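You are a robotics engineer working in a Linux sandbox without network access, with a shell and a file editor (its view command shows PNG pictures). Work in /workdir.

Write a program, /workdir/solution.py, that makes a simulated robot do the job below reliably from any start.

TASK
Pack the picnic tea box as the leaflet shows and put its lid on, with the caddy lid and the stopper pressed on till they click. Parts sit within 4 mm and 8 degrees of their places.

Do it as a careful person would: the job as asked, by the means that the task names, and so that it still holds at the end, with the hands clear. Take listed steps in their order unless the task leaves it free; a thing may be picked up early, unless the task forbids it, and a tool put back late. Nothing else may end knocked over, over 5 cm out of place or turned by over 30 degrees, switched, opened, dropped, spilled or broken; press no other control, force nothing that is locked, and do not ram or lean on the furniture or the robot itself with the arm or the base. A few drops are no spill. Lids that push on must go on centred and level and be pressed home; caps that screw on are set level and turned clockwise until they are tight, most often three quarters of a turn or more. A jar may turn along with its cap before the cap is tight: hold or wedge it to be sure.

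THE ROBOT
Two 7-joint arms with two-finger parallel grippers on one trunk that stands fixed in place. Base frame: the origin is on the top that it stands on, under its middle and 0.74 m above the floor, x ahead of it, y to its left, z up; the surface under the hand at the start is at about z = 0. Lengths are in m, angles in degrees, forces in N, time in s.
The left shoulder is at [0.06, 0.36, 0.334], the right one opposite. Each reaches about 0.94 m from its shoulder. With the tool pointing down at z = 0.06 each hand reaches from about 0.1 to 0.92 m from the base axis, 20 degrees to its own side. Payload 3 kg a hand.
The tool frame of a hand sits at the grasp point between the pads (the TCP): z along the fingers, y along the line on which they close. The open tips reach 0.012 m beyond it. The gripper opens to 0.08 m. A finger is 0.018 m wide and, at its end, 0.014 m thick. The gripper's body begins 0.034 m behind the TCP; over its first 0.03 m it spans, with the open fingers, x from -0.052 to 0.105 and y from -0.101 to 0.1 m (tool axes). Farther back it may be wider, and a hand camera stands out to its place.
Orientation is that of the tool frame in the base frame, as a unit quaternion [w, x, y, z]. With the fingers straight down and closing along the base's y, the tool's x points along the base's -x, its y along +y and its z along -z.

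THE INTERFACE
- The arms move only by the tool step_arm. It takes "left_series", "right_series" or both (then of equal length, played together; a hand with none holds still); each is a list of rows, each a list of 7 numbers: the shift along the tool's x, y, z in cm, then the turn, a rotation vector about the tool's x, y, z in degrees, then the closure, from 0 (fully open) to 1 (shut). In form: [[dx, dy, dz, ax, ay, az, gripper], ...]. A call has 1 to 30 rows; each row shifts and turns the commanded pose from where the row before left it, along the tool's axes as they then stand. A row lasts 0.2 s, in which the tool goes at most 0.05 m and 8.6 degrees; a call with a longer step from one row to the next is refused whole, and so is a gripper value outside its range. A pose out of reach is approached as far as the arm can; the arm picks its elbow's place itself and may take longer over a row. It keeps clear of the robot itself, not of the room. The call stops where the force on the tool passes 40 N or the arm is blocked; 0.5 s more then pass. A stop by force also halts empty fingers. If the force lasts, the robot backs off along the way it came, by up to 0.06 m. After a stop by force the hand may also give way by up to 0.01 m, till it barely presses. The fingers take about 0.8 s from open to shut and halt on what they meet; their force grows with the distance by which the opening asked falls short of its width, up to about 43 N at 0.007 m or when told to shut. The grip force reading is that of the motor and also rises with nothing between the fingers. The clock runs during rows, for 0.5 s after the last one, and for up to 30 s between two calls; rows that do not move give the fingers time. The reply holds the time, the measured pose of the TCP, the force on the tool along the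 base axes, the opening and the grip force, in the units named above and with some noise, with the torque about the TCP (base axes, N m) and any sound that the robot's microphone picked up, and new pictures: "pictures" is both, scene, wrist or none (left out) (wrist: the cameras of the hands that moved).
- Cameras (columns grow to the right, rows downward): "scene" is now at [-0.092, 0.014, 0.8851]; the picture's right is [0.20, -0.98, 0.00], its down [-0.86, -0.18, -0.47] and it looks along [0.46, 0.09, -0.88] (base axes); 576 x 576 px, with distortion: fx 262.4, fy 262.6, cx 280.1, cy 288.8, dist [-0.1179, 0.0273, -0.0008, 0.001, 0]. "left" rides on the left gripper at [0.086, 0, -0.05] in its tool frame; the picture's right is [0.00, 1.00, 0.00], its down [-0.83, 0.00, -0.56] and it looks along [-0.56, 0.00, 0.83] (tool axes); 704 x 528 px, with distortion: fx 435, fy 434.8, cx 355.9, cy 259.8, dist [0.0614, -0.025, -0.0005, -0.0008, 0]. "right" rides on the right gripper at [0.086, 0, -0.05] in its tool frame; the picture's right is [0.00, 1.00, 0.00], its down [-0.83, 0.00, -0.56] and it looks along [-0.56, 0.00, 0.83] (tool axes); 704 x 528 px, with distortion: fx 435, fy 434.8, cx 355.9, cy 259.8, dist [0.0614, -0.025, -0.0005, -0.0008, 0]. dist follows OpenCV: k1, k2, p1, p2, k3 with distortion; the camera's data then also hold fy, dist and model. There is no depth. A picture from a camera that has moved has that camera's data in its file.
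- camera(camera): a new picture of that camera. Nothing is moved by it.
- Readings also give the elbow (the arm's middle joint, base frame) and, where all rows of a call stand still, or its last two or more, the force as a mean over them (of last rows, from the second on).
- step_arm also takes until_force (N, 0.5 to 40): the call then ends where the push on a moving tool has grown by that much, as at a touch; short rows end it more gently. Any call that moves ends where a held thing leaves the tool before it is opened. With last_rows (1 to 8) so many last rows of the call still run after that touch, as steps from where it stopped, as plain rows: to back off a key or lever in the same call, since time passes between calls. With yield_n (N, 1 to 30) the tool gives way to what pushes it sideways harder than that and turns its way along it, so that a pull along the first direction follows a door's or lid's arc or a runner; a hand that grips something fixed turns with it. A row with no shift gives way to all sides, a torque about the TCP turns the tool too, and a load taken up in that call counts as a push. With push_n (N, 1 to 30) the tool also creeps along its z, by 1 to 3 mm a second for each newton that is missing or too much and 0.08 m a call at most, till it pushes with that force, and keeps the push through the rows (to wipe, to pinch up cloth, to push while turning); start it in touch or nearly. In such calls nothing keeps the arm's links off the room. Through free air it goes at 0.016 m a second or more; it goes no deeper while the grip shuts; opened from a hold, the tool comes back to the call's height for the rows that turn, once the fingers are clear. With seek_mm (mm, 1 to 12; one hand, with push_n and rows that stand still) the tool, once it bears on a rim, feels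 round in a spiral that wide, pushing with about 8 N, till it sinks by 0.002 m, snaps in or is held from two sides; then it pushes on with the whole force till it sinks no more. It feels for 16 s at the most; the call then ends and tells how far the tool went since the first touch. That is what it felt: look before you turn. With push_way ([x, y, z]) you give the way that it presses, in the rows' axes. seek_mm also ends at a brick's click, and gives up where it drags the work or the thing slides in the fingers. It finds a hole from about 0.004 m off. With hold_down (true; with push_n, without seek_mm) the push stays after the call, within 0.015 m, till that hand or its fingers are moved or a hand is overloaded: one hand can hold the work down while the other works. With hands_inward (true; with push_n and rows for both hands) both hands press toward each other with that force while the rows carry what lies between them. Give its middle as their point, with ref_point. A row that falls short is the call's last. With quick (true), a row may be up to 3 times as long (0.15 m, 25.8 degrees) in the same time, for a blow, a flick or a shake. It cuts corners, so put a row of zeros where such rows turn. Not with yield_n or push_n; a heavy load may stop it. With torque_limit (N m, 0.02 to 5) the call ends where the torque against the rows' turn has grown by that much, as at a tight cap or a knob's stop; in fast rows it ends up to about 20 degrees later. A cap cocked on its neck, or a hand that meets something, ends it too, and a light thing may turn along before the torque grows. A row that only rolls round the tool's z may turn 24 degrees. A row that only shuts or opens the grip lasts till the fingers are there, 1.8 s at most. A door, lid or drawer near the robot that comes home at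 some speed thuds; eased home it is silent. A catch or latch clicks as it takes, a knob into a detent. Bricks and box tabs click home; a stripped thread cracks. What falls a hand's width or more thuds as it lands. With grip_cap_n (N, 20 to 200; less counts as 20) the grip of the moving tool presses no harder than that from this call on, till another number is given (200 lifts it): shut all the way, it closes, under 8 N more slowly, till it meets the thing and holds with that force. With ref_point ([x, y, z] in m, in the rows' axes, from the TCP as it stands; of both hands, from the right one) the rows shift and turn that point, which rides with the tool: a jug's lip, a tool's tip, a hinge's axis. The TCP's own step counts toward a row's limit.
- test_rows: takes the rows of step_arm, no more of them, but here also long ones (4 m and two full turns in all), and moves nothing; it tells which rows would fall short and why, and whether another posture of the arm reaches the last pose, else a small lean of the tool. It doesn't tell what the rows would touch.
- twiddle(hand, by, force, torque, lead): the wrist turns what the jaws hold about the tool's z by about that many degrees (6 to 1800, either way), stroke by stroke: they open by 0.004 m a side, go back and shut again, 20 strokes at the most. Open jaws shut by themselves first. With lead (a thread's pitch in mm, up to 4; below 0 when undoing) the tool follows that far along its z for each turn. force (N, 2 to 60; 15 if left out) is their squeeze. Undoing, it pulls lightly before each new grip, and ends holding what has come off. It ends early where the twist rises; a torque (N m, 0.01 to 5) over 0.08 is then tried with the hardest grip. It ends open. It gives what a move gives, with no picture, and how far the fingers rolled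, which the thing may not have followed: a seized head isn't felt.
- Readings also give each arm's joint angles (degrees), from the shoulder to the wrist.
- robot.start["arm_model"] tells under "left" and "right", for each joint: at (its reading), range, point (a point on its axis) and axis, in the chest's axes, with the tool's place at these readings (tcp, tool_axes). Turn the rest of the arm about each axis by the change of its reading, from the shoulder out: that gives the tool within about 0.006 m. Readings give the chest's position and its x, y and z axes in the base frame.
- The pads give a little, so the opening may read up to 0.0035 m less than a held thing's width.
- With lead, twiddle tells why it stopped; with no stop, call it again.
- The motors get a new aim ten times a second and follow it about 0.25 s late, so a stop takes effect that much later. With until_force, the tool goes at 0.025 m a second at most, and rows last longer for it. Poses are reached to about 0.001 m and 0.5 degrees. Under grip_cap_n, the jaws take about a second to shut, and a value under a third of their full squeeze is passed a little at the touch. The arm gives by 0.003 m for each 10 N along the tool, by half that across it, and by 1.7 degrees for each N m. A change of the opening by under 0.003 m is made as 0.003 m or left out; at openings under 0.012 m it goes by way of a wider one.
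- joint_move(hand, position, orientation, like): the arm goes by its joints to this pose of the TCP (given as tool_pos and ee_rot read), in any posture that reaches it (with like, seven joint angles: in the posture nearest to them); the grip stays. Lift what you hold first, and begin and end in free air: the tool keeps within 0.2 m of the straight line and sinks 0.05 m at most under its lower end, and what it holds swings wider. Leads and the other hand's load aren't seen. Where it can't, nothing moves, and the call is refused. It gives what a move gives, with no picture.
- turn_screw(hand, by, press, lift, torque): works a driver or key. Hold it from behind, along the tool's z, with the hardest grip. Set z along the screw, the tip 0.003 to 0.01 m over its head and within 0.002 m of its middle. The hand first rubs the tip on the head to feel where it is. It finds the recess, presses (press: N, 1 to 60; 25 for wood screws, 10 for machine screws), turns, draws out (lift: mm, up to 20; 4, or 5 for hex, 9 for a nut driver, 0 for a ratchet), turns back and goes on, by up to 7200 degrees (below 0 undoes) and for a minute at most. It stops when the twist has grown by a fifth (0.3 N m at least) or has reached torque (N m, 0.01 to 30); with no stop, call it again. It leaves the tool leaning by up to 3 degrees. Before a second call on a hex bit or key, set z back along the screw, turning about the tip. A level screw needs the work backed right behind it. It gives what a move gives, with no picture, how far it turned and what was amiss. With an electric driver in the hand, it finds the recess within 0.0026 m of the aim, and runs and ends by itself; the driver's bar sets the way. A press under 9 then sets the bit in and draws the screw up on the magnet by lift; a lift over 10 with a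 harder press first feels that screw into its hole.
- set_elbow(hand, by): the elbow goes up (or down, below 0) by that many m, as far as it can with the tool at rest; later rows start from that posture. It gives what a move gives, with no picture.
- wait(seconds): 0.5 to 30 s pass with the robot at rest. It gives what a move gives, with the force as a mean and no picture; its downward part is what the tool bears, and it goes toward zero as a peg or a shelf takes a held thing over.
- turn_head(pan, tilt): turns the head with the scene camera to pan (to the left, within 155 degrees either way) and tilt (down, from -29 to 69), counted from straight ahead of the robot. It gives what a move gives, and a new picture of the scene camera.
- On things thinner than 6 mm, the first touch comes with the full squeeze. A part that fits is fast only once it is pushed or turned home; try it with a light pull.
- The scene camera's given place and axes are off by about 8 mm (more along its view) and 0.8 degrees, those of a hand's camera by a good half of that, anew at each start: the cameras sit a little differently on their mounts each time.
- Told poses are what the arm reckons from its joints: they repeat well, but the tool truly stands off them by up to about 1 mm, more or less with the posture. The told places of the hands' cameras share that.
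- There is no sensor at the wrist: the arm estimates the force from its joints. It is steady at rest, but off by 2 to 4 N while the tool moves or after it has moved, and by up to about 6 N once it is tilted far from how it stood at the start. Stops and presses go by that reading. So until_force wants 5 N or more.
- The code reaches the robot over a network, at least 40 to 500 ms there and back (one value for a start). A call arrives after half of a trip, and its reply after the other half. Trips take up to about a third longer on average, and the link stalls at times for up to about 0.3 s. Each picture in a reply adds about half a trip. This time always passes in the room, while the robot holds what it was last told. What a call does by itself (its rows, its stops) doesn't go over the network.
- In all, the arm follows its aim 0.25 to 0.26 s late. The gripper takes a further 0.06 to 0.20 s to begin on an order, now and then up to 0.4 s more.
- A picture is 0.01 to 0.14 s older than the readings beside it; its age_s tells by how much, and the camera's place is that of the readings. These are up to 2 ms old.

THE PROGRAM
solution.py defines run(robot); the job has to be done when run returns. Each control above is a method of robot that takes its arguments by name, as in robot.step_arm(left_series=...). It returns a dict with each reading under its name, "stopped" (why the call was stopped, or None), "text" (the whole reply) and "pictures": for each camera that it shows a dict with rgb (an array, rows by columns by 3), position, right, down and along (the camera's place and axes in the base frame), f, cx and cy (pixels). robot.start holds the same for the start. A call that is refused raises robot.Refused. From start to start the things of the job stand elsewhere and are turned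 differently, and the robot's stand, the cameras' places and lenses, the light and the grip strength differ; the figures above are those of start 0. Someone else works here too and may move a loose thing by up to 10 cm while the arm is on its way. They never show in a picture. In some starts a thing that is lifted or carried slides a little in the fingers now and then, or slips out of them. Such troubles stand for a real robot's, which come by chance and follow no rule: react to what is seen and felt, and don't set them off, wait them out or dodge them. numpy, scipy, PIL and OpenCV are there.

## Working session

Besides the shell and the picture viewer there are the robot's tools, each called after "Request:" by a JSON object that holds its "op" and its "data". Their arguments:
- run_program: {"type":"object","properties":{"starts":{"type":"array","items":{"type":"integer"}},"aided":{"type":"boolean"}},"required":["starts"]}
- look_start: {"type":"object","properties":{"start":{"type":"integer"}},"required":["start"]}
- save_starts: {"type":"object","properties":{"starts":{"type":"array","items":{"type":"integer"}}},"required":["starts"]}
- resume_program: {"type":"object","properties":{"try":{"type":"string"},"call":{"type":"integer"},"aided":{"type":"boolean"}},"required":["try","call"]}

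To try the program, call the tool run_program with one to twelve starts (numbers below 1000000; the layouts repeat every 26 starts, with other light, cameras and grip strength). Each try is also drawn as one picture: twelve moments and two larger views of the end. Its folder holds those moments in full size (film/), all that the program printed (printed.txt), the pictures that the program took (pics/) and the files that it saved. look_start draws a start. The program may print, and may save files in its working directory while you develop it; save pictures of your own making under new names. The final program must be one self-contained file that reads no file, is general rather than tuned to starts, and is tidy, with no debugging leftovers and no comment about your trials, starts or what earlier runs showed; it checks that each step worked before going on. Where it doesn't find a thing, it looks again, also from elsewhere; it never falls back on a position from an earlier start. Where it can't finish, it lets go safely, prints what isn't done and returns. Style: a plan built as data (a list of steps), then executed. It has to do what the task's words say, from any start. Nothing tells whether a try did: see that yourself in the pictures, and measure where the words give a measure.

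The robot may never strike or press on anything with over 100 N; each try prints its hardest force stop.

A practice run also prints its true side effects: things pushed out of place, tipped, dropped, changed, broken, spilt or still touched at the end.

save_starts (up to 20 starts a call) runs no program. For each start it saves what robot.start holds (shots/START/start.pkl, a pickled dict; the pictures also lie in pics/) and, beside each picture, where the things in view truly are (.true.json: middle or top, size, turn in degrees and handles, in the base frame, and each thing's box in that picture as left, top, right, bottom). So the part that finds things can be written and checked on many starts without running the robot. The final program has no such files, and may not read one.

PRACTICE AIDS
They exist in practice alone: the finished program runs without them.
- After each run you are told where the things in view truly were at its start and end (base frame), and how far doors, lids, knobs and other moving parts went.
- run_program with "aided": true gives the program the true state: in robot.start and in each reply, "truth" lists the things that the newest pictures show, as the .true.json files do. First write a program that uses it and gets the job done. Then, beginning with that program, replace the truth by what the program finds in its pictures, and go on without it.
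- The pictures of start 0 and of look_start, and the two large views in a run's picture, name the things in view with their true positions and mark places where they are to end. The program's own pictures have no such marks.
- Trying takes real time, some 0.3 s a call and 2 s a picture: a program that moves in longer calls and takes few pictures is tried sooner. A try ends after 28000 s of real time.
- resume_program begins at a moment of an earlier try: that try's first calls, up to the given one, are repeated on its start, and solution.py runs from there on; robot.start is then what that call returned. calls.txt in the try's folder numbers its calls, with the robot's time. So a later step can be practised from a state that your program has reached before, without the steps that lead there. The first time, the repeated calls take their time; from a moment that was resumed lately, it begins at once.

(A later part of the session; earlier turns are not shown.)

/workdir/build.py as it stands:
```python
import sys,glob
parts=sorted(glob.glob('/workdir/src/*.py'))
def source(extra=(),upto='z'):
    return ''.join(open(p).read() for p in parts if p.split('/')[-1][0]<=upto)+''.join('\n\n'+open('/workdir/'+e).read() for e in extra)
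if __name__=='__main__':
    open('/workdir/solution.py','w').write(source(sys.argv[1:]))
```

```bash
cd /workdir; sed -n 1250,1660p solution.py
```

```text
            gaps = gap_to(standing, placed_balls(shift(*way.T), thing.balls(thing.pose)))
            if gain > 0.01 and gaps[1:].min() > min(gaps[0], 0.003):
                behind = carry(inverse(frame) @ thing.pose, thing.points)[:, 0].min() - 0.02
                yield frame @ shift(behind), way, gain - 0.1 * distance

    def plan_push(self, thing, slides, part):
        """The best way to make one of some slides with the shut fingers after which a part can be taken, or None."""
        yaws, leans = np.array(list(product(range(0, 360, 90), LEANS))).T
        tools = turn("z", yaws) @ np.array([*map(leaning, leans)])
        moves, pose = [], thing.pose
        for (frame, way, gain), arm in product(slides, self.arms):
            poses = frame @ tools
            room = np.min([arm.hand_room(shift(*stop) @ poses, 0.0, thing) for stop in way], axis=(0, 1))
            start = arm.approach(poses, 0.0, np.where(room > arm.margins.hand + 2 * MM, -np.abs(leans) / 40, -np.inf))
            if start and arm.approach(shift(*way[-1]) @ poses[[start.choice]], 0.0, ignore=thing):
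                moves.append(Move(start.score + 50 * gain, start, inverse(pose) @ poses[start.choice], push=way[-1]))
        for move in sorted(moves, key=attrgetter("score"), reverse=True)[:8]:
            thing.move(shift(*move.push) @ pose)
            helps = self.can_hold(part, part.pose)
            thing.move(pose)
            if helps:
                return move

    def plan_push_out(self, part):
        """A push that takes a part to a more open place."""
        def openness(slide):
            return self.openness((part.centre + slide)[None, :2], part)[0]

        return self.plan_push(part, self.slides(part, 2 * MM, (0.03, 0.06, 0.1, 0.15, 0.2), openness), part)

    def plan_room_for(self, part):
        """A short push that takes the box away from a part."""
        def gap(slide):
            return self.box.gap(np.r_[part.centre - slide, 0.06][None])

        return self.plan_push(self.box, self.slides(self.box, 0.075, [0.035], gap), part)


# ---------------------------------------------------------------- handling the parts

@dataclass
class Step:
    """Puts a part on a seat of its holder (x, y, z; mm), into which it goes by `depth` (mm)."""
    part: str
    holder: str
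    seat: tuple
    depth: float
    pressed: bool = False       # till it clicks
    covers: bool = False        # the part hides its holder from the hand's camera
    by_way_of: "Step" = None    # where it is stood up first if it lies on its side
    ends_alike: bool = False    # which end is its top shows only when it stands


ON_SEAT = spread(3, 3, 0, 0, 0, 1)
ASKEW = spread(5, 5, 2, 2, 2, 2)
TRIES = 15  # for each step; the margins get tighter after every five


class Packer(Planner):
    """Carries out the steps of a plan."""

    def __init__(self, robot, plan):
        super().__init__(robot)
        self.steps = {step.part: step for step in plan}
        self.reseated = Counter()
        self.tightness, self.box_pushed = 0, False

    def seat(self, step):
        return self.things[step.holder].pose @ shift(*np.array(step.seat) * MM)

    def ideal_seat(self, step):
        """Where a seat would be if all that is under it sat exactly."""
        under = self.steps.get(step.holder)
        return self.ideal_seat(under) @ shift(*np.array(step.seat) * MM) if under else self.seat(step)

    # -- picking up

    def close_in(self, part, move, opening):
        """Looks at a part from high, makes sure from low that it is still there and brings the fingers down."""
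        arm, planned = move.approach.arm, part.centre
        mark = part.holder or part
        camera_low = (part.pose @ move.tool)[2, 0] < -0.25
        for first_look in (True, False):
            picture = self.inspect(mark, arm, part.pose @ move.tool) if camera_low else None
            arm.hover(move.approach)
            arm.grip(opening)
            if not self.refit(picture or arm.picture(), mark) or np.linalg.norm(part.centre - planned) > 0.012:
                raise Lost(part, f"the {part} is not where it was")
            goal = part.pose @ move.tool
            arm.glide(shift(z=part.heights(part.pose)[1] + 0.03 - goal[2, 3]) @ goal)
            if not first_look or self.is_still_there(arm.picture(), mark):
                break
            arm.rise()
        arm.glide(goal, 0.005, until_force=8)

    @staticmethod
    def is_still_there(picture, thing):
        twin = thing.at(thing.pose)
        share, amount = fit([picture], twin, ON_TABLE)
        return amount < 12 or share > 0.3 and np.linalg.norm(twin.centre - thing.centre) < 3 * MM

    def take(self, part, move):
        arm, part.pose = move.approach.arm, part.pose @ move.spin
        with arm.trying(move.approach):
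            self.close_in(part, move, move.grasp.opening * MM)
        miss = (inverse(arm.pose) @ part.pose @ move.tool)[:3, 3] * [1, 0, 1]  # The fingers centre it along y.
        arm.grip(0.0)
        if not -4.5 < arm.opening / MM - move.grasp.width < 3 + 12 * bool(move.grasp.yaw):
            raise Lost(part, f"the fingers missed the {part}")
        part.ride(None)
        arm.load, arm.hold, arm.grasp, arm.origin = part, shift(*miss) @ inverse(move.tool), move.grasp, part.pose
        if move.grasp.drags:
            arm.hold[1, 3] = 0
        arm.glide(shift(z=0.012) @ arm.pose, 0.004)
        arm.rise()

    def push(self, part, move):
        arm = move.approach.arm
        with arm.trying(move.approach):
            self.close_in(part, move, 0.0)
            arm.glide(shift(*move.push + 0.008 * unit(move.push)) @ arm.pose, 0.005, until_force=12)
        part.move(shift(*move.push) @ part.pose)
        arm.glide(shift(*-0.005 * unit(move.push)) @ arm.pose)
        arm.rise()

    # -- putting down

    def check_holder(self, picture, holder):
        """Corrects where a holder is: one that stands in the box is seen together with it."""
        inside = holder.holder and not self.steps[holder.name].covers
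        outer = self.box if inside else holder
        if self.refit(picture, outer) is False:
            raise Lost(outer, f"the {outer} is not where it was")
        if inside and holder.name != "bowl":
            self.refit(picture, holder, ON_SEAT)

    def bring(self, arm, goals):
        """Carries the load over one of a stack of poses and tells which."""
        approach = arm.approach(goals @ inverse(arm.hold), arm.grasp.opening * MM)
        if not approach:
            raise Setback(f"the {arm.load} cannot be put down as it is held")
        arm.hover(approach)
        return approach.choice

    def lower(self, arm, pose, depth):
        """Lowers the load straight toward a pose, the last of the way slowly, till it bears."""
        goal = pose @ inverse(arm.hold)
        arm.glide(shift(z=arm.pose[2, 3] - goal[2, 3]) @ goal)
        if not arm.feel(shift(z=depth + 0.015) @ goal, 0.005, until_force=8):
            arm.touch_down(depth + 0.02)

    def let_go(self, arm, pose):
        """Opens the fingers and leaves the load to settle at a pose."""
        arm.load.move(pose)
        arm.load = None
        arm.grip(arm.grasp.opening * MM)
        arm.glide(shift(z=0.02) @ arm.pose, 0.005)
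        arm.rise()

    def set_down(self, arm, goals):
        """Puts the load down at one of a stack of poses."""
        goal = goals[self.bring(arm, goals)]
        self.lower(arm, goal, 0.0)
        self.let_go(arm, goal)

    def insert(self, arm, step, seat):
        """Lowers the load into its seat, jiggles it if it stands too high, and tells whether it is in."""
        def height():
            return (arm.load.pose[2, 3] - seat[2, 3]) / MM

        self.lower(arm, seat, step.depth * MM)
        for radius in (2.5 * MM, 4 * MM):
            if 2 + 2 * step.pressed < height() < step.depth + 10:
                arm.jiggle(radius)
                arm.touch_down((height() + 5) * MM)
        return height() < (step.depth - 2 if step.pressed else 15)

    def recentre(self, arm, holder):
        """Slides a holder, by the load that is fast on it, to between its seat and its ideal one; gives the slide."""
        step = self.steps[holder.name]
        aim = (self.seat(step) + self.ideal_seat(step))[:2, 3] / 2
        for _ in range(4):  # The arm falls short on short ways.
            miss = aim - arm.load.pose[:2, 3]
            if np.linalg.norm(miss) < 0.5 * MM or arm.feel(shift(*miss) @ arm.pose, MM, until_force=8):
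                break
        slide = shift(*(arm.load.pose - holder.pose)[:2, 3])
        holder.move(slide @ holder.pose)
        return slide

    def press_home(self, arm, holder, seat):
        """Presses the load down till it clicks: gently as it is held, then from above with the shut fingers."""
        part = arm.load
        top = carry(part.pose, [part.high * UP])[0]
        if arm.press(14):
            return self.let_go(arm, self.recentre(arm, holder) @ seat)
        self.let_go(arm, seat)
        arm.grip(0.0)
        arm.glide(shift(*top + 0.012 * UP - arm.fingertips) @ arm.pose, 0.01)
        arm.touch_down(0.025)
        clicked = arm.press(22) or arm.press(32)
        arm.rise()
        if not clicked:
            raise Setback(f"the {part} did not click")

    def put(self, arm, step):
        """Brings the load over its seat, lines it up by eye, puts it in and lets go."""
        part, holder = arm.load, self.things[step.holder]
        spin = part.spins[self.bring(arm, self.seat(step) @ part.spins)]
        arm.heard_click = False
        for _ in range(1 if step.covers else 3):
            if not step.covers:
                self.check_holder(arm.picture(), holder)
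            if self.insert(arm, step, self.seat(step) @ spin):
                break
            arm.rise()
        else:
            raise Setback(f"the {part} does not go into its place")
        if step.pressed:
            self.press_home(arm, holder, self.seat(step) @ spin)
        else:
            self.let_go(arm, self.seat(step) @ spin)
            if holder is not self.stand:
                self.examine(step, arm)
        part.ride(holder)

    def examine(self, step, arm=None):
        """Makes sure by eye that a part sits on its seat, and notes how it lies if it is there but askew."""
        part, holder = self.things[step.part], self.things[step.holder]
        spin = min(part.spins, key=lambda spin: angle_between((self.seat(step) @ spin)[:3, 0], part.pose[:3, 0]))
        part.move(self.seat(step) @ spin)
        picture = self.inspect(part, arm, arm and arm.pose)
        if not step.covers:
            self.check_holder(picture, holder)
        seat = self.seat(step) @ spin
        level, askew = part.at(seat), part.at(seat)
        level_share, askew_share = fit([picture], level, ON_SEAT)[0], fit([picture], askew, ASKEW, 30)[0]
        if max(level_share, askew_share) < 0.4:
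            raise Lost(part, f"the {part} is not in its place")
        aside = np.linalg.norm((level.pose - seat)[:3, 3]) > 3 * MM and not step.covers
        if step.pressed or (aside or askew_share > level_share + 0.15) and self.reseated[part] < 2:
            self.reseated[part] += 1
            part.move(askew.pose if askew_share > level_share + 0.15 else level.pose)
            raise Setback(f"the {part} does not sit properly")
        part.move(level.pose)

    # -- finding what was lost

    def is_near_seat(self, step):
        part = self.things[step.part]
        return part.pose is not None and np.linalg.norm((self.seat(step) - part.pose)[:2, 3]) < 0.05

    def wipe(self, stand):
        """Wipes off what may lie on top of the stand. Tells whether the fingers passed: if not, something is in it."""
        tops = stand.pose @ stand.spins @ shift(z=stand.high[2] + 3 * MM)
        starts, ends = (tops @ shift(x) @ leaning(0) for x in (-0.045, 0.045))
        approach = best_of(arm.approach(starts, 0.01, [0 if arm.approach(end[None], 0.01) else -np.inf for end in ends])
                           for arm in self.arms)
        if not approach:
            return True
        arm, start = approach.arm, starts[approach.choice]
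        arm.hover(approach)
        arm.grip(0.01)
        with arm.trying(approach):
            arm.glide(start, 0.005, until_force=8)
        stopped = arm.feel(ends[approach.choice], 2 * MM, until_force=8)
        if stopped:
            arm.glide(start)
        arm.rise()
        return not stopped

    def find_again(self, thing):
        """Seeks a lost thing on its seat if it was last near that, then where it last was, then all over the table."""
        step, spots = self.steps.get(thing.name), [] if thing.pose is None else [thing.centre[:2]]
        over_stand = step and step.by_way_of and self.is_near_seat(step.by_way_of)
        if step and self.is_near_seat(step):
            try:
                self.examine(step)
                return thing.ride(self.things[step.holder])
            except Lost:
                thing.move(thing.pose, known=False)
        if over_stand and not self.search([thing], [spots]) and not self.wipe(self.stand):
            thing.move(self.seat(step.by_way_of))
            thing.ride(self.stand)
        if not self.search([thing], [spots, *SURVEYS]):
            raise Setback(f"the {thing} is nowhere to be seen")

    # -- whole steps

    def undone(self):
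        return [step for step in self.steps.values() if self.things[step.part].holder is not self.things[step.holder]]

    def advance(self, step):
        """Does the next thing that a step calls for: puts the part in, or else makes that possible."""
        part = self.things[step.part]
        if step.by_way_of and not part.upright:
            step = step.by_way_of
        seat, holder = self.seat(step), self.things[step.holder]
        in_the_way = step.covers and part.heights(part.pose)[0] > 0.03
        doubtful = step.ends_alike and not part.upright
        if not (in_the_way or doubtful) and (move := self.plan_carry(part, seat @ part.spins)):
            if step.covers:
                self.check_holder(self.inspect(holder, move.approach.arm, move.end), holder)
            self.take(part, move)
            return self.put(move.approach.arm, step)
        if not self.can_hold(part, seat):
            self.plan_afresh(self.tightness + 1)
            raise Setback(f"no hand can get at the place of the {part}")
        for tilt in part.tilts[:1] if part.upright else part.tilts[:2]:
            places = self.free_places(part, part.rests([tilt])[0], seat[:3, 3])
            if move := self.plan_carry(part, places):
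                self.take(part, move)
                self.set_down(move.approach.arm, places)
                return part.move(part.pose, known=not (doubtful and part.upright))
        if move := self.plan_push_out(part):
            return self.push(part, move)
        if self.tightness and not self.box_pushed and (move := self.plan_room_for(part)):
            self.push(self.box, move)
            self.box_pushed = True
            return self.plan_afresh(0)
        self.plan_afresh(self.tightness + 1)
        raise Lost(part, f"no hand can get at the {part}")

    def plan_afresh(self, tightness):
        self.tightness = min(tightness, len(MARGINS) - 2)
        for arm in self.arms:
            arm.plan_afresh(MARGINS[self.tightness])

    def free_hands(self):
        """Gets both hands up and empty. A load goes back to where it was; on the table, any free place will do."""
        for arm in self.arms:
            if arm.pose[2, 3] < HOVER - 0.01:
                if not arm.load:
                    arm.grip(max(arm.asked, arm.opening + 0.012))
                try:
                    arm.rise()
                except Setback:
                    arm.park()
            if arm.load:
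                on_table = arm.load.heights(arm.origin)[0] < 3 * MM
                places = self.free_places(arm.load, arm.origin, arm.origin[:3, 3]) if on_table else []
                self.set_down(arm, np.array([arm.origin, *places]))

    def work(self):
        """Works on the first step that is not done, again and again, till all are or one has had its tries."""
        tries = Counter()
        while (steps := self.undone()) and tries[steps[0].part] < TRIES:
            step = steps[0]
            if tries[step.part] % 5 == 0:
                self.plan_afresh(tries[step.part] and self.tightness + 1)
            tries[step.part] += 1
            try:
                self.free_hands()
                if not self.surveyed:
                    self.survey()
                for name in ("box", (step.by_way_of or step).holder, step.part):
                    if not self.things[name].known:
                        self.find_again(self.things[name])
                if step in self.undone():
                    self.advance(step)
            except Setback as setback:
                self.note(setback)

    def note(self, setback):
        print(setback)
        if isinstance(setback, Lost):
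            setback.thing.ride(None)
            setback.thing.move(setback.thing.pose, known=False)

    def stand_clear(self):
        """Lets go of anything still held, on whatever is below it if need be, and takes the arms away."""
        with suppress(Setback):
            self.free_hands()
        for arm in self.arms:
            with suppress(Setback):
                if arm.load:
                    arm.touch_down(arm.pose[2, 3])
                    self.let_go(arm, arm.load.pose)
                arm.park()


# ---------------------------------------------------------------- the plan

PLAN = [
    Step("bowl", "box", (*BOWL_SEAT, BOX_FLOOR), depth=7),
    Step("caddy", "bowl", (0, 0, 15.5), depth=8),
    Step("caddy lid", "caddy", (0, 0, 33.5), depth=9, pressed=True),
    Step("tube", "box", (*TUBE_SEAT, BOX_FLOOR), depth=7, ends_alike=True),
    Step("whisk", "tube", (0, 0, 4), depth=54),
    Step("flask", "box", (*FLASK_SEAT, BOX_FLOOR), depth=7),
    Step("stopper", "flask", (0, 0, 45.5), depth=11, pressed=True,
         by_way_of=Step("stopper", "stand", (0, 0, 7), depth=11, covers=True)),
    Step("tray", "box", (0, 0, 86), depth=6, covers=True),
    Step("scoop case", "tray", (0, 0, 10), depth=10),
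    Step("lid", "tray", (0, 0, 32), depth=6, covers=True),
]


def run(robot):
    packer = Packer(robot, PLAN)
    try:
        packer.work()
    finally:
        packer.stand_clear()
    for step in packer.undone():
        print(f"not done: putting the {step.part} in its place")
```

Request:
{"op": "run_program", "data": {"starts": [116,117,118,119,120,121,122,123,124,125,126,127]}}

```text
start 116: the program ran to its end; ended at 910 s after 395 calls; force stops 0; side effects: none; picture: runs/033_start116/film.png
truly, at the start (base frame, m): picnic tea box middle [0.437, 0.128, 0.046], turned 179.0 degrees; picnic tea bowl middle [0.223, -0.079, 0.029], turned 121.0 degrees; red tea caddy middle [0.427, -0.153, 0.022], turned -138.0 degrees; brown whisk tube middle [0.546, -0.016, 0.029], turned 178.0 degrees; picnic whisk middle [0.347, -0.203, 0.037], turned -4.0 degrees; blue sweet flask middle [0.3, -0.329, 0.028], turned -104.0 degrees; inner tea tray middle [0.413, 0.332, 0.019], turned -170.0 degrees; tea scoop case middle [0.396, -0.006, 0.008], turned 160.0 degrees; tea box lid middle [0.155, 0.145, 0.017], turned -73.0 degrees; red caddy lid middle [0.376, -0.282, 0.009], turned 12.0 degrees; straw stopper middle [0.426, -0.428, 0.009], turned -38.0 degrees; tea box leaflet middle [0.689, -0.05, 0.133], turned -90.0 degrees
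truly, at the end (base frame, m): picnic tea box middle [0.437, 0.129, 0.046], turned 179.0 degrees; inner tea tray middle [0.438, 0.129, 0.105], turned 179.0 degrees; tea scoop case middle [0.438, 0.128, 0.103], turned 179.0 degrees; tea box lid middle [0.439, 0.13, 0.135], turned 179.0 degrees
the caddy lid is not where it was

start 117: the program ran to its end; ended at 896 s after 392 calls; force stops 0; side effects: none; picture: runs/033_start117/film.png
truly, at the start (base frame, m): picnic tea box middle [0.425, -0.178, 0.046], turned 91.0 degrees; picnic tea bowl middle [0.108, -0.197, 0.029], turned -91.0 degrees; red tea caddy middle [0.445, -0.427, 0.022], turned 2.0 degrees; brown whisk tube middle [0.23, -0.236, 0.029], turned -63.0 degrees; picnic whisk middle [0.285, -0.317, 0.037], turned -111.0 degrees; inner tea tray middle [0.457, 0.185, 0.019], turned 38.0 degrees; tea scoop case middle [0.446, -0.48, 0.008], turned 0.0 degrees; tea box lid middle [0.176, 0.062, 0.017], turned 78.0 degrees; red caddy lid middle [0.38, -0.716, 0.009], turned 79.0 degrees; straw stopper middle [0.515, -0.368, 0.009], turned 42.0 degrees; tea box leaflet middle [0.662, -0.243, 0.133], turned -89.0 degrees
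truly, at the end (base frame, m): picnic tea box middle [0.428, -0.179, 0.046], turned 90.0 degrees; picnic tea bowl middle [0.426, -0.219, 0.036], turned -168.0 degrees; red tea caddy middle [0.426, -0.218, 0.044], turned 2.0 degrees; brown whisk tube middle [0.398, -0.121, 0.036], turned -167.0 degrees; picnic whisk middle [0.399, -0.121, 0.048], turned -109.0 degrees; inner tea tray middle [0.428, -0.178, 0.105], turned 90.0 degrees; tea scoop case middle [0.428, -0.178, 0.103], turned 90.0 degrees; tea box lid middle [0.428, -0.178, 0.135], turned 90.0 degrees; red caddy lid middle [0.426, -0.218, 0.066], turned -176.0 degrees

start 118: the program ran to its end; ended at 1234 s after 571 calls; force stops 0; side effects: none; picture: runs/033_start118/film.png
truly, at the start (base frame, m): picnic tea box middle [0.347, -0.191, 0.046], turned -9.0 degrees; picnic tea bowl middle [0.373, -0.413, 0.029], turned -176.0 degrees; red tea caddy middle [0.538, -0.374, 0.022], turned -101.0 degrees; brown whisk tube middle [0.189, -0.65, 0.029], turned 130.0 degrees; picnic whisk middle [0.424, -0.541, 0.037], turned -159.0 degrees; blue sweet flask middle [0.101, -0.504, 0.028], turned -131.0 degrees; inner tea tray middle [0.514, 0.137, 0.019], turned -66.0 degrees; tea scoop case middle [0.579, -0.563, 0.008], turned 108.0 degrees; tea box lid middle [0.236, 0.074, 0.017], turned -120.0 degrees; red caddy lid middle [0.187, -0.289, 0.009], turned -19.0 degrees; straw stopper middle [0.242, -0.524, 0.009], turned 108.0 degrees; tea box leaflet middle [0.689, -0.25, 0.133], turned -90.0 degrees
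truly, at the end (base frame, m): picnic tea box middle [0.348, -0.161, 0.046], turned -7.0 degrees; inner tea tray middle [0.348, -0.16, 0.105], turned 173.0 degrees; tea box lid middle [0.347, -0.16, 0.135], turned 173.0 degrees
the caddy is not where it was
no hand can get at the caddy lid
no hand can get at the caddy lid
the tray slipped out of the fingers
the scoop case slipped out of the fingers
the lid slipped out of the fingers

start 119: the program ran to its end; ended at 880 s after 432 calls; force stops 0; side effects: none; picture: runs/033_start119/film.png
truly, at the start (base frame, m): picnic tea box middle [0.344, -0.123, 0.046], turned 80.0 degrees; picnic tea bowl middle [0.141, -0.083, 0.029], turned -68.0 degrees; red tea caddy middle [0.49, -0.355, 0.022], turned -126.0 degrees; brown whisk tube middle [0.28, -0.396, 0.029], turned 146.0 degrees; picnic whisk middle [0.287, -0.316, 0.037], turned -85.0 degrees; blue sweet flask middle [0.507, -0.196, 0.028], turned -34.0 degrees; inner tea tray middle [0.504, 0.184, 0.019], turned 156.0 degrees; tea scoop case middle [0.54, -0.49, 0.008], turned -163.0 degrees; tea box lid middle [0.238, 0.254, 0.017], turned 127.0 degrees; red caddy lid middle [0.405, -0.394, 0.009], turned 33.0 degrees; straw stopper middle [0.503, -0.279, 0.009], turned -2.0 degrees; tea box leaflet middle [0.661, -0.155, 0.133], turned -90.0 degrees
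truly, at the end (base frame, m): picnic tea box middle [0.345, -0.123, 0.046], turned 80.0 degrees; inner tea tray middle [0.346, -0.122, 0.105], turned -100.0 degrees; tea box lid middle [0.346, -0.122, 0.135], turned 81.0 degrees; straw stopper middle [0.384, -0.072, 0.067], turned 69.0 degrees
the caddy lid is not where it was
the lid does not go into its place

start 120: the program ran to its end; ended at 906 s after 387 calls; force stops 0; side effects: none; picture: runs/033_start120/film.png
truly, at the start (base frame, m): picnic tea box middle [0.19, 0.153, 0.046], turned -155.0 degrees; picnic tea bowl middle [0.308, -0.104, 0.029], turned 106.0 degrees; red tea caddy middle [0.192, -0.19, 0.022], turned 94.0 degrees; brown whisk tube middle [0.566, -0.309, 0.029], turned -98.0 degrees; picnic whisk middle [0.193, -0.254, 0.037], turned 140.0 degrees; blue sweet flask middle [0.355, -0.222, 0.028], turned -22.0 degrees; inner tea tray middle [0.448, 0.137, 0.019], turned -78.0 degrees; tea scoop case middle [0.441, -0.114, 0.008], turned -74.0 degrees; tea box lid middle [0.342, 0.473, 0.017], turned 3.0 degrees; red caddy lid middle [0.146, -0.067, 0.009], turned 66.0 degrees; straw stopper middle [0.467, -0.246, 0.009], turned -66.0 degrees; tea box leaflet middle [0.689, 0.05, 0.133], turned -90.0 degrees
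truly, at the end (base frame, m): picnic tea box middle [0.191, 0.153, 0.046], turned -155.0 degrees; inner tea tray middle [0.191, 0.153, 0.105], turned -156.0 degrees; tea box lid middle [0.19, 0.152, 0.135], turned 24.0 degrees
the caddy lid is not where it was
no hand can get at the place of the flask

start 121: the program ran to its end; ended at 765 s after 353 calls; force stops 0; side effects: none; picture: runs/033_start121/film.png
truly, at the start (base frame, m): picnic tea box middle [0.421, 0.184, 0.046], turned -78.0 degrees; picnic tea bowl middle [0.322, -0.096, 0.029], turned -97.0 degrees; red tea caddy middle [0.097, -0.197, 0.022], turned 40.0 degrees; brown whisk tube middle [0.424, -0.091, 0.029], turned 95.0 degrees; picnic whisk middle [0.33, -0.372, 0.037], turned 30.0 degrees; blue sweet flask middle [0.209, 0.015, 0.028], turned -124.0 degrees; inner tea tray middle [0.297, 0.447, 0.019], turned 151.0 degrees; tea scoop case middle [0.561, -0.278, 0.008], turned -134.0 degrees; tea box lid middle [0.213, 0.199, 0.017], turned 74.0 degrees; red caddy lid middle [0.209, -0.111, 0.009], turned 73.0 degrees; straw stopper middle [0.351, 0.018, 0.009], turned -47.0 degrees; tea box leaflet middle [0.649, 0.082, 0.133], turned -91.0 degrees
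truly, at the end (base frame, m): picnic tea box middle [0.42, 0.183, 0.046], turned -79.0 degrees; inner tea tray middle [0.42, 0.184, 0.105], turned 101.0 degrees; tea box lid middle [0.42, 0.184, 0.135], turned 101.0 degrees
no hand can get at the caddy

start 122: the program ran to its end; ended at 847 s after 399 calls; force stops 0; side effects: none; picture: runs/033_start122/film.png
truly, at the start (base frame, m): picnic tea box middle [0.288, 0.093, 0.046], turned 7.0 degrees; picnic tea bowl middle [0.282, -0.063, 0.029], turned -83.0 degrees; red tea caddy middle [0.391, -0.223, 0.022], turned -168.0 degrees; brown whisk tube middle [0.082, -0.141, 0.029], turned -147.0 degrees; picnic whisk middle [0.234, -0.346, 0.037], turned 34.0 degrees; blue sweet flask middle [0.489, -0.26, 0.028], turned 170.0 degrees; inner tea tray middle [0.581, 0.332, 0.019], turned -2.0 degrees; tea scoop case middle [0.452, -0.109, 0.008], turned -145.0 degrees; tea box lid middle [0.302, 0.348, 0.017], turned 23.0 degrees; red caddy lid middle [0.098, 0.068, 0.009], turned 1.0 degrees; straw stopper middle [0.385, -0.361, 0.009], turned 1.0 degrees; tea box leaflet middle [0.663, 0.024, 0.133], turned -95.0 degrees
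truly, at the end (base frame, m): picnic tea box middle [0.287, 0.091, 0.046], turned 6.0 degrees; inner tea tray middle [0.288, 0.091, 0.105], turned -174.0 degrees; tea scoop case middle [0.288, 0.092, 0.103], turned -174.0 degrees; tea box lid middle [0.288, 0.092, 0.135], turned 6.0 degrees
the left hand fell short

start 123: the program ran to its end; ended at 770 s after 389 calls; force stops 0; side effects: none; picture: runs/033_start123/film.png
truly, at the start (base frame, m): picnic tea box middle [0.401, -0.104, 0.046], turned -1.0 degrees; picnic tea bowl middle [0.248, -0.413, 0.029], turned -133.0 degrees; red tea caddy middle [0.455, -0.243, 0.022], turned -57.0 degrees; brown whisk tube middle [0.345, -0.268, 0.029], turned 78.0 degrees; picnic whisk middle [0.418, -0.612, 0.037], turned 42.0 degrees; inner tea tray middle [0.52, 0.273, 0.019], turned -67.0 degrees; tea scoop case middle [0.486, -0.448, 0.008], turned -31.0 degrees; tea box lid middle [0.269, 0.197, 0.017], turned -173.0 degrees; red caddy lid middle [0.156, -0.129, 0.009], turned -105.0 degrees; straw stopper middle [0.481, -0.546, 0.009], turned 147.0 degrees; tea box leaflet middle [0.689, -0.15, 0.133], turned -90.0 degrees
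truly, at the end (base frame, m): picnic tea box middle [0.4, -0.105, 0.046], turned -2.0 degrees; picnic tea bowl middle [0.361, -0.105, 0.036], turned 179.0 degrees; red tea caddy middle [0.359, -0.103, 0.044], turned -59.0 degrees; brown whisk tube middle [0.46, -0.076, 0.036], turned 92.0 degrees; picnic whisk middle [0.459, -0.076, 0.048], turned 160.0 degrees; blue sweet flask middle [0.457, -0.136, 0.035], turned 8.0 degrees; inner tea tray middle [0.401, -0.105, 0.105], turned 178.0 degrees; tea box lid middle [0.402, -0.105, 0.135], turned 178.0 degrees; red caddy lid middle [0.359, -0.103, 0.066], turned -176.0 degrees
the caddy lid is not where it was

start 124: the program ran to its end; ended at 721 s after 351 calls; force stops 0; side effects: none; picture: runs/033_start124/film.png
truly, at the start (base frame, m): picnic tea box middle [0.376, 0.014, 0.046], turned -66.0 degrees; picnic tea bowl middle [0.186, -0.245, 0.029], turned 34.0 degrees; red tea caddy middle [0.482, -0.335, 0.022], turned -89.0 degrees; brown whisk tube middle [0.363, -0.256, 0.029], turned 140.0 degrees; picnic whisk middle [0.171, -0.07, 0.037], turned -3.0 degrees; blue sweet flask middle [0.324, -0.381, 0.028], turned -170.0 degrees; inner tea tray middle [0.49, 0.292, 0.019], turned -20.0 degrees; tea scoop case middle [0.43, -0.211, 0.008], turned -101.0 degrees; tea box lid middle [0.154, 0.177, 0.017], turned -77.0 degrees; straw stopper middle [0.376, -0.529, 0.009], turned -58.0 degrees; tea box leaflet middle [0.639, -0.1, 0.133], turned -90.0 degrees
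truly, at the end (base frame, m): picnic tea box middle [0.374, 0.012, 0.046], turned -66.0 degrees; picnic tea bowl middle [0.356, 0.049, 0.036], turned 29.0 degrees; red tea caddy middle [0.357, 0.05, 0.044], turned -36.0 degrees; brown whisk tube middle [0.425, -0.028, 0.036], turned -91.0 degrees; picnic whisk middle [0.426, -0.029, 0.048], turned 35.0 degrees; blue sweet flask middle [0.371, -0.052, 0.035], turned -178.0 degrees; inner tea tray middle [0.375, 0.012, 0.105], turned -67.0 degrees; tea scoop case middle [0.374, 0.014, 0.103], turned -66.0 degrees; tea box lid middle [0.375, 0.013, 0.135], turned -67.0 degrees; red caddy lid middle [0.357, 0.05, 0.066], turned 129.0 degrees

start 125: the program ran to its end; ended at 840 s after 399 calls; force stops 0; side effects: none; picture: runs/033_start125/film.png
truly, at the start (base frame, m): picnic tea box middle [0.342, -0.189, 0.046], turned -86.0 degrees; picnic tea bowl middle [0.233, -0.436, 0.029], turned 118.0 degrees; brown whisk tube middle [0.157, -0.23, 0.029], turned 6.0 degrees; picnic whisk middle [0.503, -0.163, 0.037], turned -106.0 degrees; blue sweet flask middle [0.253, -0.557, 0.028], turned -14.0 degrees; inner tea tray middle [0.558, 0.129, 0.019], turned 82.0 degrees; tea scoop case middle [0.569, -0.552, 0.008], turned 168.0 degrees; tea box lid middle [0.183, 0.079, 0.017], turned -99.0 degrees; red caddy lid middle [0.379, -0.666, 0.009], turned 51.0 degrees; straw stopper middle [0.447, -0.542, 0.009], turned 49.0 degrees; tea box leaflet middle [0.65, -0.242, 0.133], turned -90.0 degrees
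truly, at the end (base frame, m): picnic tea box middle [0.344, -0.189, 0.046], turned -86.0 degrees; inner tea tray middle [0.344, -0.19, 0.105], turned 94.0 degrees; tea box lid middle [0.344, -0.19, 0.135], turned -86.0 degrees

start 126: the program ran to its end; ended at 792 s after 379 calls; force stops 0; side effects: none; picture: runs/033_start126/film.png
truly, at the start (base frame, m): picnic tea box middle [0.351, 0.194, 0.046], turned -120.0 degrees; picnic tea bowl middle [0.191, -0.067, 0.029], turned 15.0 degrees; red tea caddy middle [0.172, 0.177, 0.022], turned -166.0 degrees; brown whisk tube middle [0.417, 0.014, 0.029], turned -107.0 degrees; picnic whisk middle [0.572, -0.098, 0.037], turned 1.0 degrees; blue sweet flask middle [0.517, 0.224, 0.028], turned -18.0 degrees; inner tea tray middle [0.509, 0.567, 0.019], turned 92.0 degrees; tea scoop case middle [0.378, -0.308, 0.008], turned -170.0 degrees; tea box lid middle [0.259, 0.471, 0.017], turned 152.0 degrees; red caddy lid middle [0.176, -0.292, 0.009], turned -179.0 degrees; straw stopper middle [0.261, -0.252, 0.009], turned 174.0 degrees; tea box leaflet middle [0.68, 0.154, 0.133], turned -91.0 degrees
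truly, at the end (base frame, m): picnic tea box middle [0.35, 0.197, 0.046], turned -121.0 degrees; inner tea tray middle [0.349, 0.197, 0.105], turned -121.0 degrees; tea box lid middle [0.35, 0.198, 0.135], turned -121.0 degrees

start 127: the program ran to its end; ended at 744 s after 359 calls; force stops 0; side effects: none; picture: runs/033_start127/film.png
truly, at the start (base frame, m): picnic tea box middle [0.436, -0.175, 0.046], turned 103.0 degrees; picnic tea bowl middle [0.346, -0.382, 0.029], turned -79.0 degrees; red tea caddy middle [0.388, -0.493, 0.022], turned 60.0 degrees; brown whisk tube middle [0.38, -0.003, 0.029], turned 80.0 degrees; picnic whisk middle [0.314, -0.611, 0.037], turned 50.0 degrees; blue sweet flask middle [0.105, -0.465, 0.028], turned -175.0 degrees; inner tea tray middle [0.446, 0.189, 0.019], turned -14.0 degrees; tea scoop case middle [0.457, -0.416, 0.008], turned 100.0 degrees; tea box lid middle [0.191, 0.01, 0.017], turned -22.0 degrees; red caddy lid middle [0.232, -0.494, 0.009], turned -99.0 degrees; straw stopper middle [0.318, -0.697, 0.009], turned -159.0 degrees; tea box leaflet middle [0.658, -0.357, 0.133], turned -93.0 degrees
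truly, at the end (base frame, m): picnic tea box middle [0.438, -0.174, 0.046], turned 102.0 degrees; picnic tea bowl middle [0.446, -0.214, 0.036], turned -82.0 degrees; red tea caddy middle [0.447, -0.214, 0.044], turned 73.0 degrees; brown whisk tube middle [0.395, -0.125, 0.036], turned 60.0 degrees; picnic whisk middle [0.394, -0.126, 0.048], turned 167.0 degrees; inner tea tray middle [0.438, -0.174, 0.105], turned 103.0 degrees; tea scoop case middle [0.439, -0.174, 0.103], turned 103.0 degrees; tea box lid middle [0.438, -0.173, 0.135], turned -78.0 degrees; red caddy lid middle [0.447, -0.214, 0.066], turned 4.0 degrees
no hand can get at the flask
```

```bash
cd /workdir; cat ver.py; OMP_NUM_THREADS=1 timeout 570 python ver.py 33 116:0.437,0.128,179 117:0.425,-0.178,91 118:0.347,-0.191,-9 119:0.344,-0.123,80 120:0.19,0.153,-155 121:0.421,0.184,-78
```

```text
"""ver.py RUN start:x0,y0,yaw0 ... : measures the packed parts in an unaided try's own pictures (box pose at the start)"""
import build,sys,glob,json,os; from types import SimpleNamespace as NS
exec(build.source())
np.set_printoptions(precision=1,suppress=True,linewidth=220)
def load(f,arms,opening=None):
    j=json.load(open(f[:-3]+'json')); told=np.eye(4)
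    told[:3]=np.array([j['right'],j['down'],j['along'],j['position']]).T
    j['rgb']=cv2.imread(f)[...,::-1]; arm=arms[f[:-4].split('_')[-1]]; arm.pose=told@inverse(LENS); arm.opening=opening or 0.03
    p=Picture(j,arm)
    if not opening: p.fingers=[]
    return p
def crop(p,thing):
    px=p.project(carry(thing.pose,thing.points)); c=(px.min(0)+px.max(0))/2; h=np.ptp(px,axis=0).max()/2+8
    M=np.array([[1,0,h-c[0]],[0,1,h-c[1]]])*190/h
    return cv2.warpAffine(np.ascontiguousarray(p.shot['rgb'][...,::-1]),M,(380,380),flags=cv2.INTER_CUBIC)
rows=[]
for a in sys.argv[2:]:
    s,b=a.split(':'); x,y,yaw=map(float,b.split(',')); d='runs/%03d_start%s'%(int(sys.argv[1]),s)
    files=[f for f in sorted(glob.glob(d+'/pics/*.png')) if '/000_' not in f]; tiles=[]; line=s
    calls=[int(l.split()[0]) for l in open(d+'/calls.txt') if l.split()[-1]=='camera']
    T=catalogue(); box=T['box']; box.move(shift(x,y)@turn('z',yaw))
    arms={h:NS(mount=np.eye(4),scene=[box]) for h in('left','right')}
    for h in arms:
        P=[p for p in (load(f,arms,0.08) for f in files[:10] if h in f) if p.contains(p.project(box.centre[None])).all()]
        for slide in (24,12,4): fit(P,box,spread(3,3,0,0,0,1),slide,spread(8,8,10,1,1,1))
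    first=box.pose
    for upto,names in ((7,['bowl','caddy lid','tube','whisk','flask','stopper']),(9,['scoop case'])):
        best=None
        for f in files[-30:]:
            T=catalogue(); box=T['box']; box.move(first)
            for st in PLAN[:upto]:
                T[st.part].move(T[st.holder].pose@shift(*np.array(st.seat)*MM)); T[st.part].ride(T[st.holder])
            for arm in arms.values(): arm.scene=list(T.values())
            p=load(f,arms); c=p.project(box.centre[None])[0]
            if not (np.abs(c-p.size/2)<p.size/3.2).all(): continue
            outer=box if upto==7 else T['tray']
            twin=outer.at(outer.pose); sh,am=fit([p],twin,ON_TABLE,24); sh,am=fit([p],twin,ON_TABLE,4); outer.move(twin.pose)
            res={}
            for n in names:
                tw=T[n].at(T[n].pose); share,amount=fit([p],tw,spread(4,4,0,0,0,4)); res[n]=(np.linalg.norm((tw.centre-T[n].centre)[:2])*1000,share,amount)
            key=res[names[-1]][1]*(res[names[-1]][2]>15)+sh+np.mean([v[1] for v in res.values()])
            if best is None or key>best[0]: best=(key,f,res,crop(p,outer))
        _,f,res,tile=best; n=calls[files.index(f)]; cv2.putText(tile,'%s call %d'%(s,n),(5,22),0,0.7,(0,255,255),2); tiles.append(tile)
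        line+=' | call %d '%n+' '.join('%s %.1f(%.2f)'%(n[:2]+n[-1],v[0],v[1]) for n,v in res.items())
    print(line,flush=True); rows.append(np.hstack(tiles))
while len(rows)%2: rows.append(rows[0]*0)
cv2.imwrite('tmp/v_%s.png'%sys.argv[2].split(':')[0],np.vstack([np.hstack(rows[i:i+2]) for i in range(0,len(rows),2)]))
116 | call 293 bol 1.7(0.83) cad 1.3(0.84) tue 0.3(0.88) whk 0.4(0.65) flk 0.6(0.74) str 0.9(0.92) | call 360 sce 0.9(0.68)
117 | call 317 bol 1.5(0.92) cad 13.0(0.47) tue 1.1(0.73) whk 2.2(0.68) flk 2.4(0.74) str 1.1(0.86) | call 368 sce 1.1(0.56)
118 | call 417 bol 7.5(0.25) cad 7.7(0.26) tue 6.9(0.34) whk 10.5(0.31) flk 7.3(0.37) str 8.7(0.42) | call 462 sce 13.4(0.24)
119 | call 331 bol 1.6(0.93) cad 1.3(0.78) tue 1.2(0.77) whk 1.2(0.68) flk 0.8(0.79) str 0.9(0.85) | call 378 sce 0.4(0.65)
120 | call 309 bol 1.0(0.88) cad 1.6(0.70) tue 1.1(0.94) whk 1.2(0.72) flk 2.6(0.61) str 2.1(0.96) | call 362 sce 0.8(0.69)
121 | call 269 bol 2.5(0.92) cad 12.1(0.58) tue 1.1(0.80) whk 1.4(0.75) flk 1.7(0.68) str 0.5(0.79) | call 319 sce 0.5(0.73)
```

```bash
cd /workdir; OMP_NUM_THREADS=1 timeout 570 python ver.py 33 122:0.288,0.093,7 123:0.401,-0.104,-1 124:0.376,0.014,-66 125:0.342,-0.189,-86 126:0.351,0.194,-120 127:0.436,-0.175,103
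```

```text
122 | call 316 bol 1.7(0.86) cad 9.1(0.61) tue 0.8(0.83) whk 1.6(0.69) flk 0.9(0.69) str 0.5(0.95) | call 369 sce 0.6(0.64)
123 | call 317 bol 1.2(0.97) cad 1.3(0.77) tue 0.9(0.78) whk 0.7(0.67) flk 0.2(0.83) str 0.4(0.89) | call 365 sce 1.1(0.70)
124 | call 280 bol 1.4(0.85) cad 1.1(0.52) tue 0.8(0.92) whk 0.2(0.71) flk 0.7(0.79) str 0.5(0.92) | call 324 sce 1.5(0.66)
125 | call 322 bol 0.9(0.93) cad 1.8(0.62) tue 2.0(0.75) whk 1.2(0.69) flk 0.7(0.73) str 1.1(0.94) | call 372 sce 1.2(0.64)
126 | call 305 bol 0.7(0.96) cad 0.4(0.74) tue 0.7(0.83) whk 1.4(0.82) flk 0.6(0.72) str 0.2(0.88) | call 351 sce 0.9(0.72)
127 | call 288 bol 0.5(0.97) cad 1.0(0.76) tue 0.8(0.78) whk 1.8(0.81) flk 2.1(0.70) str 1.8(0.91) | call 335 sce 0.7(0.66)
```

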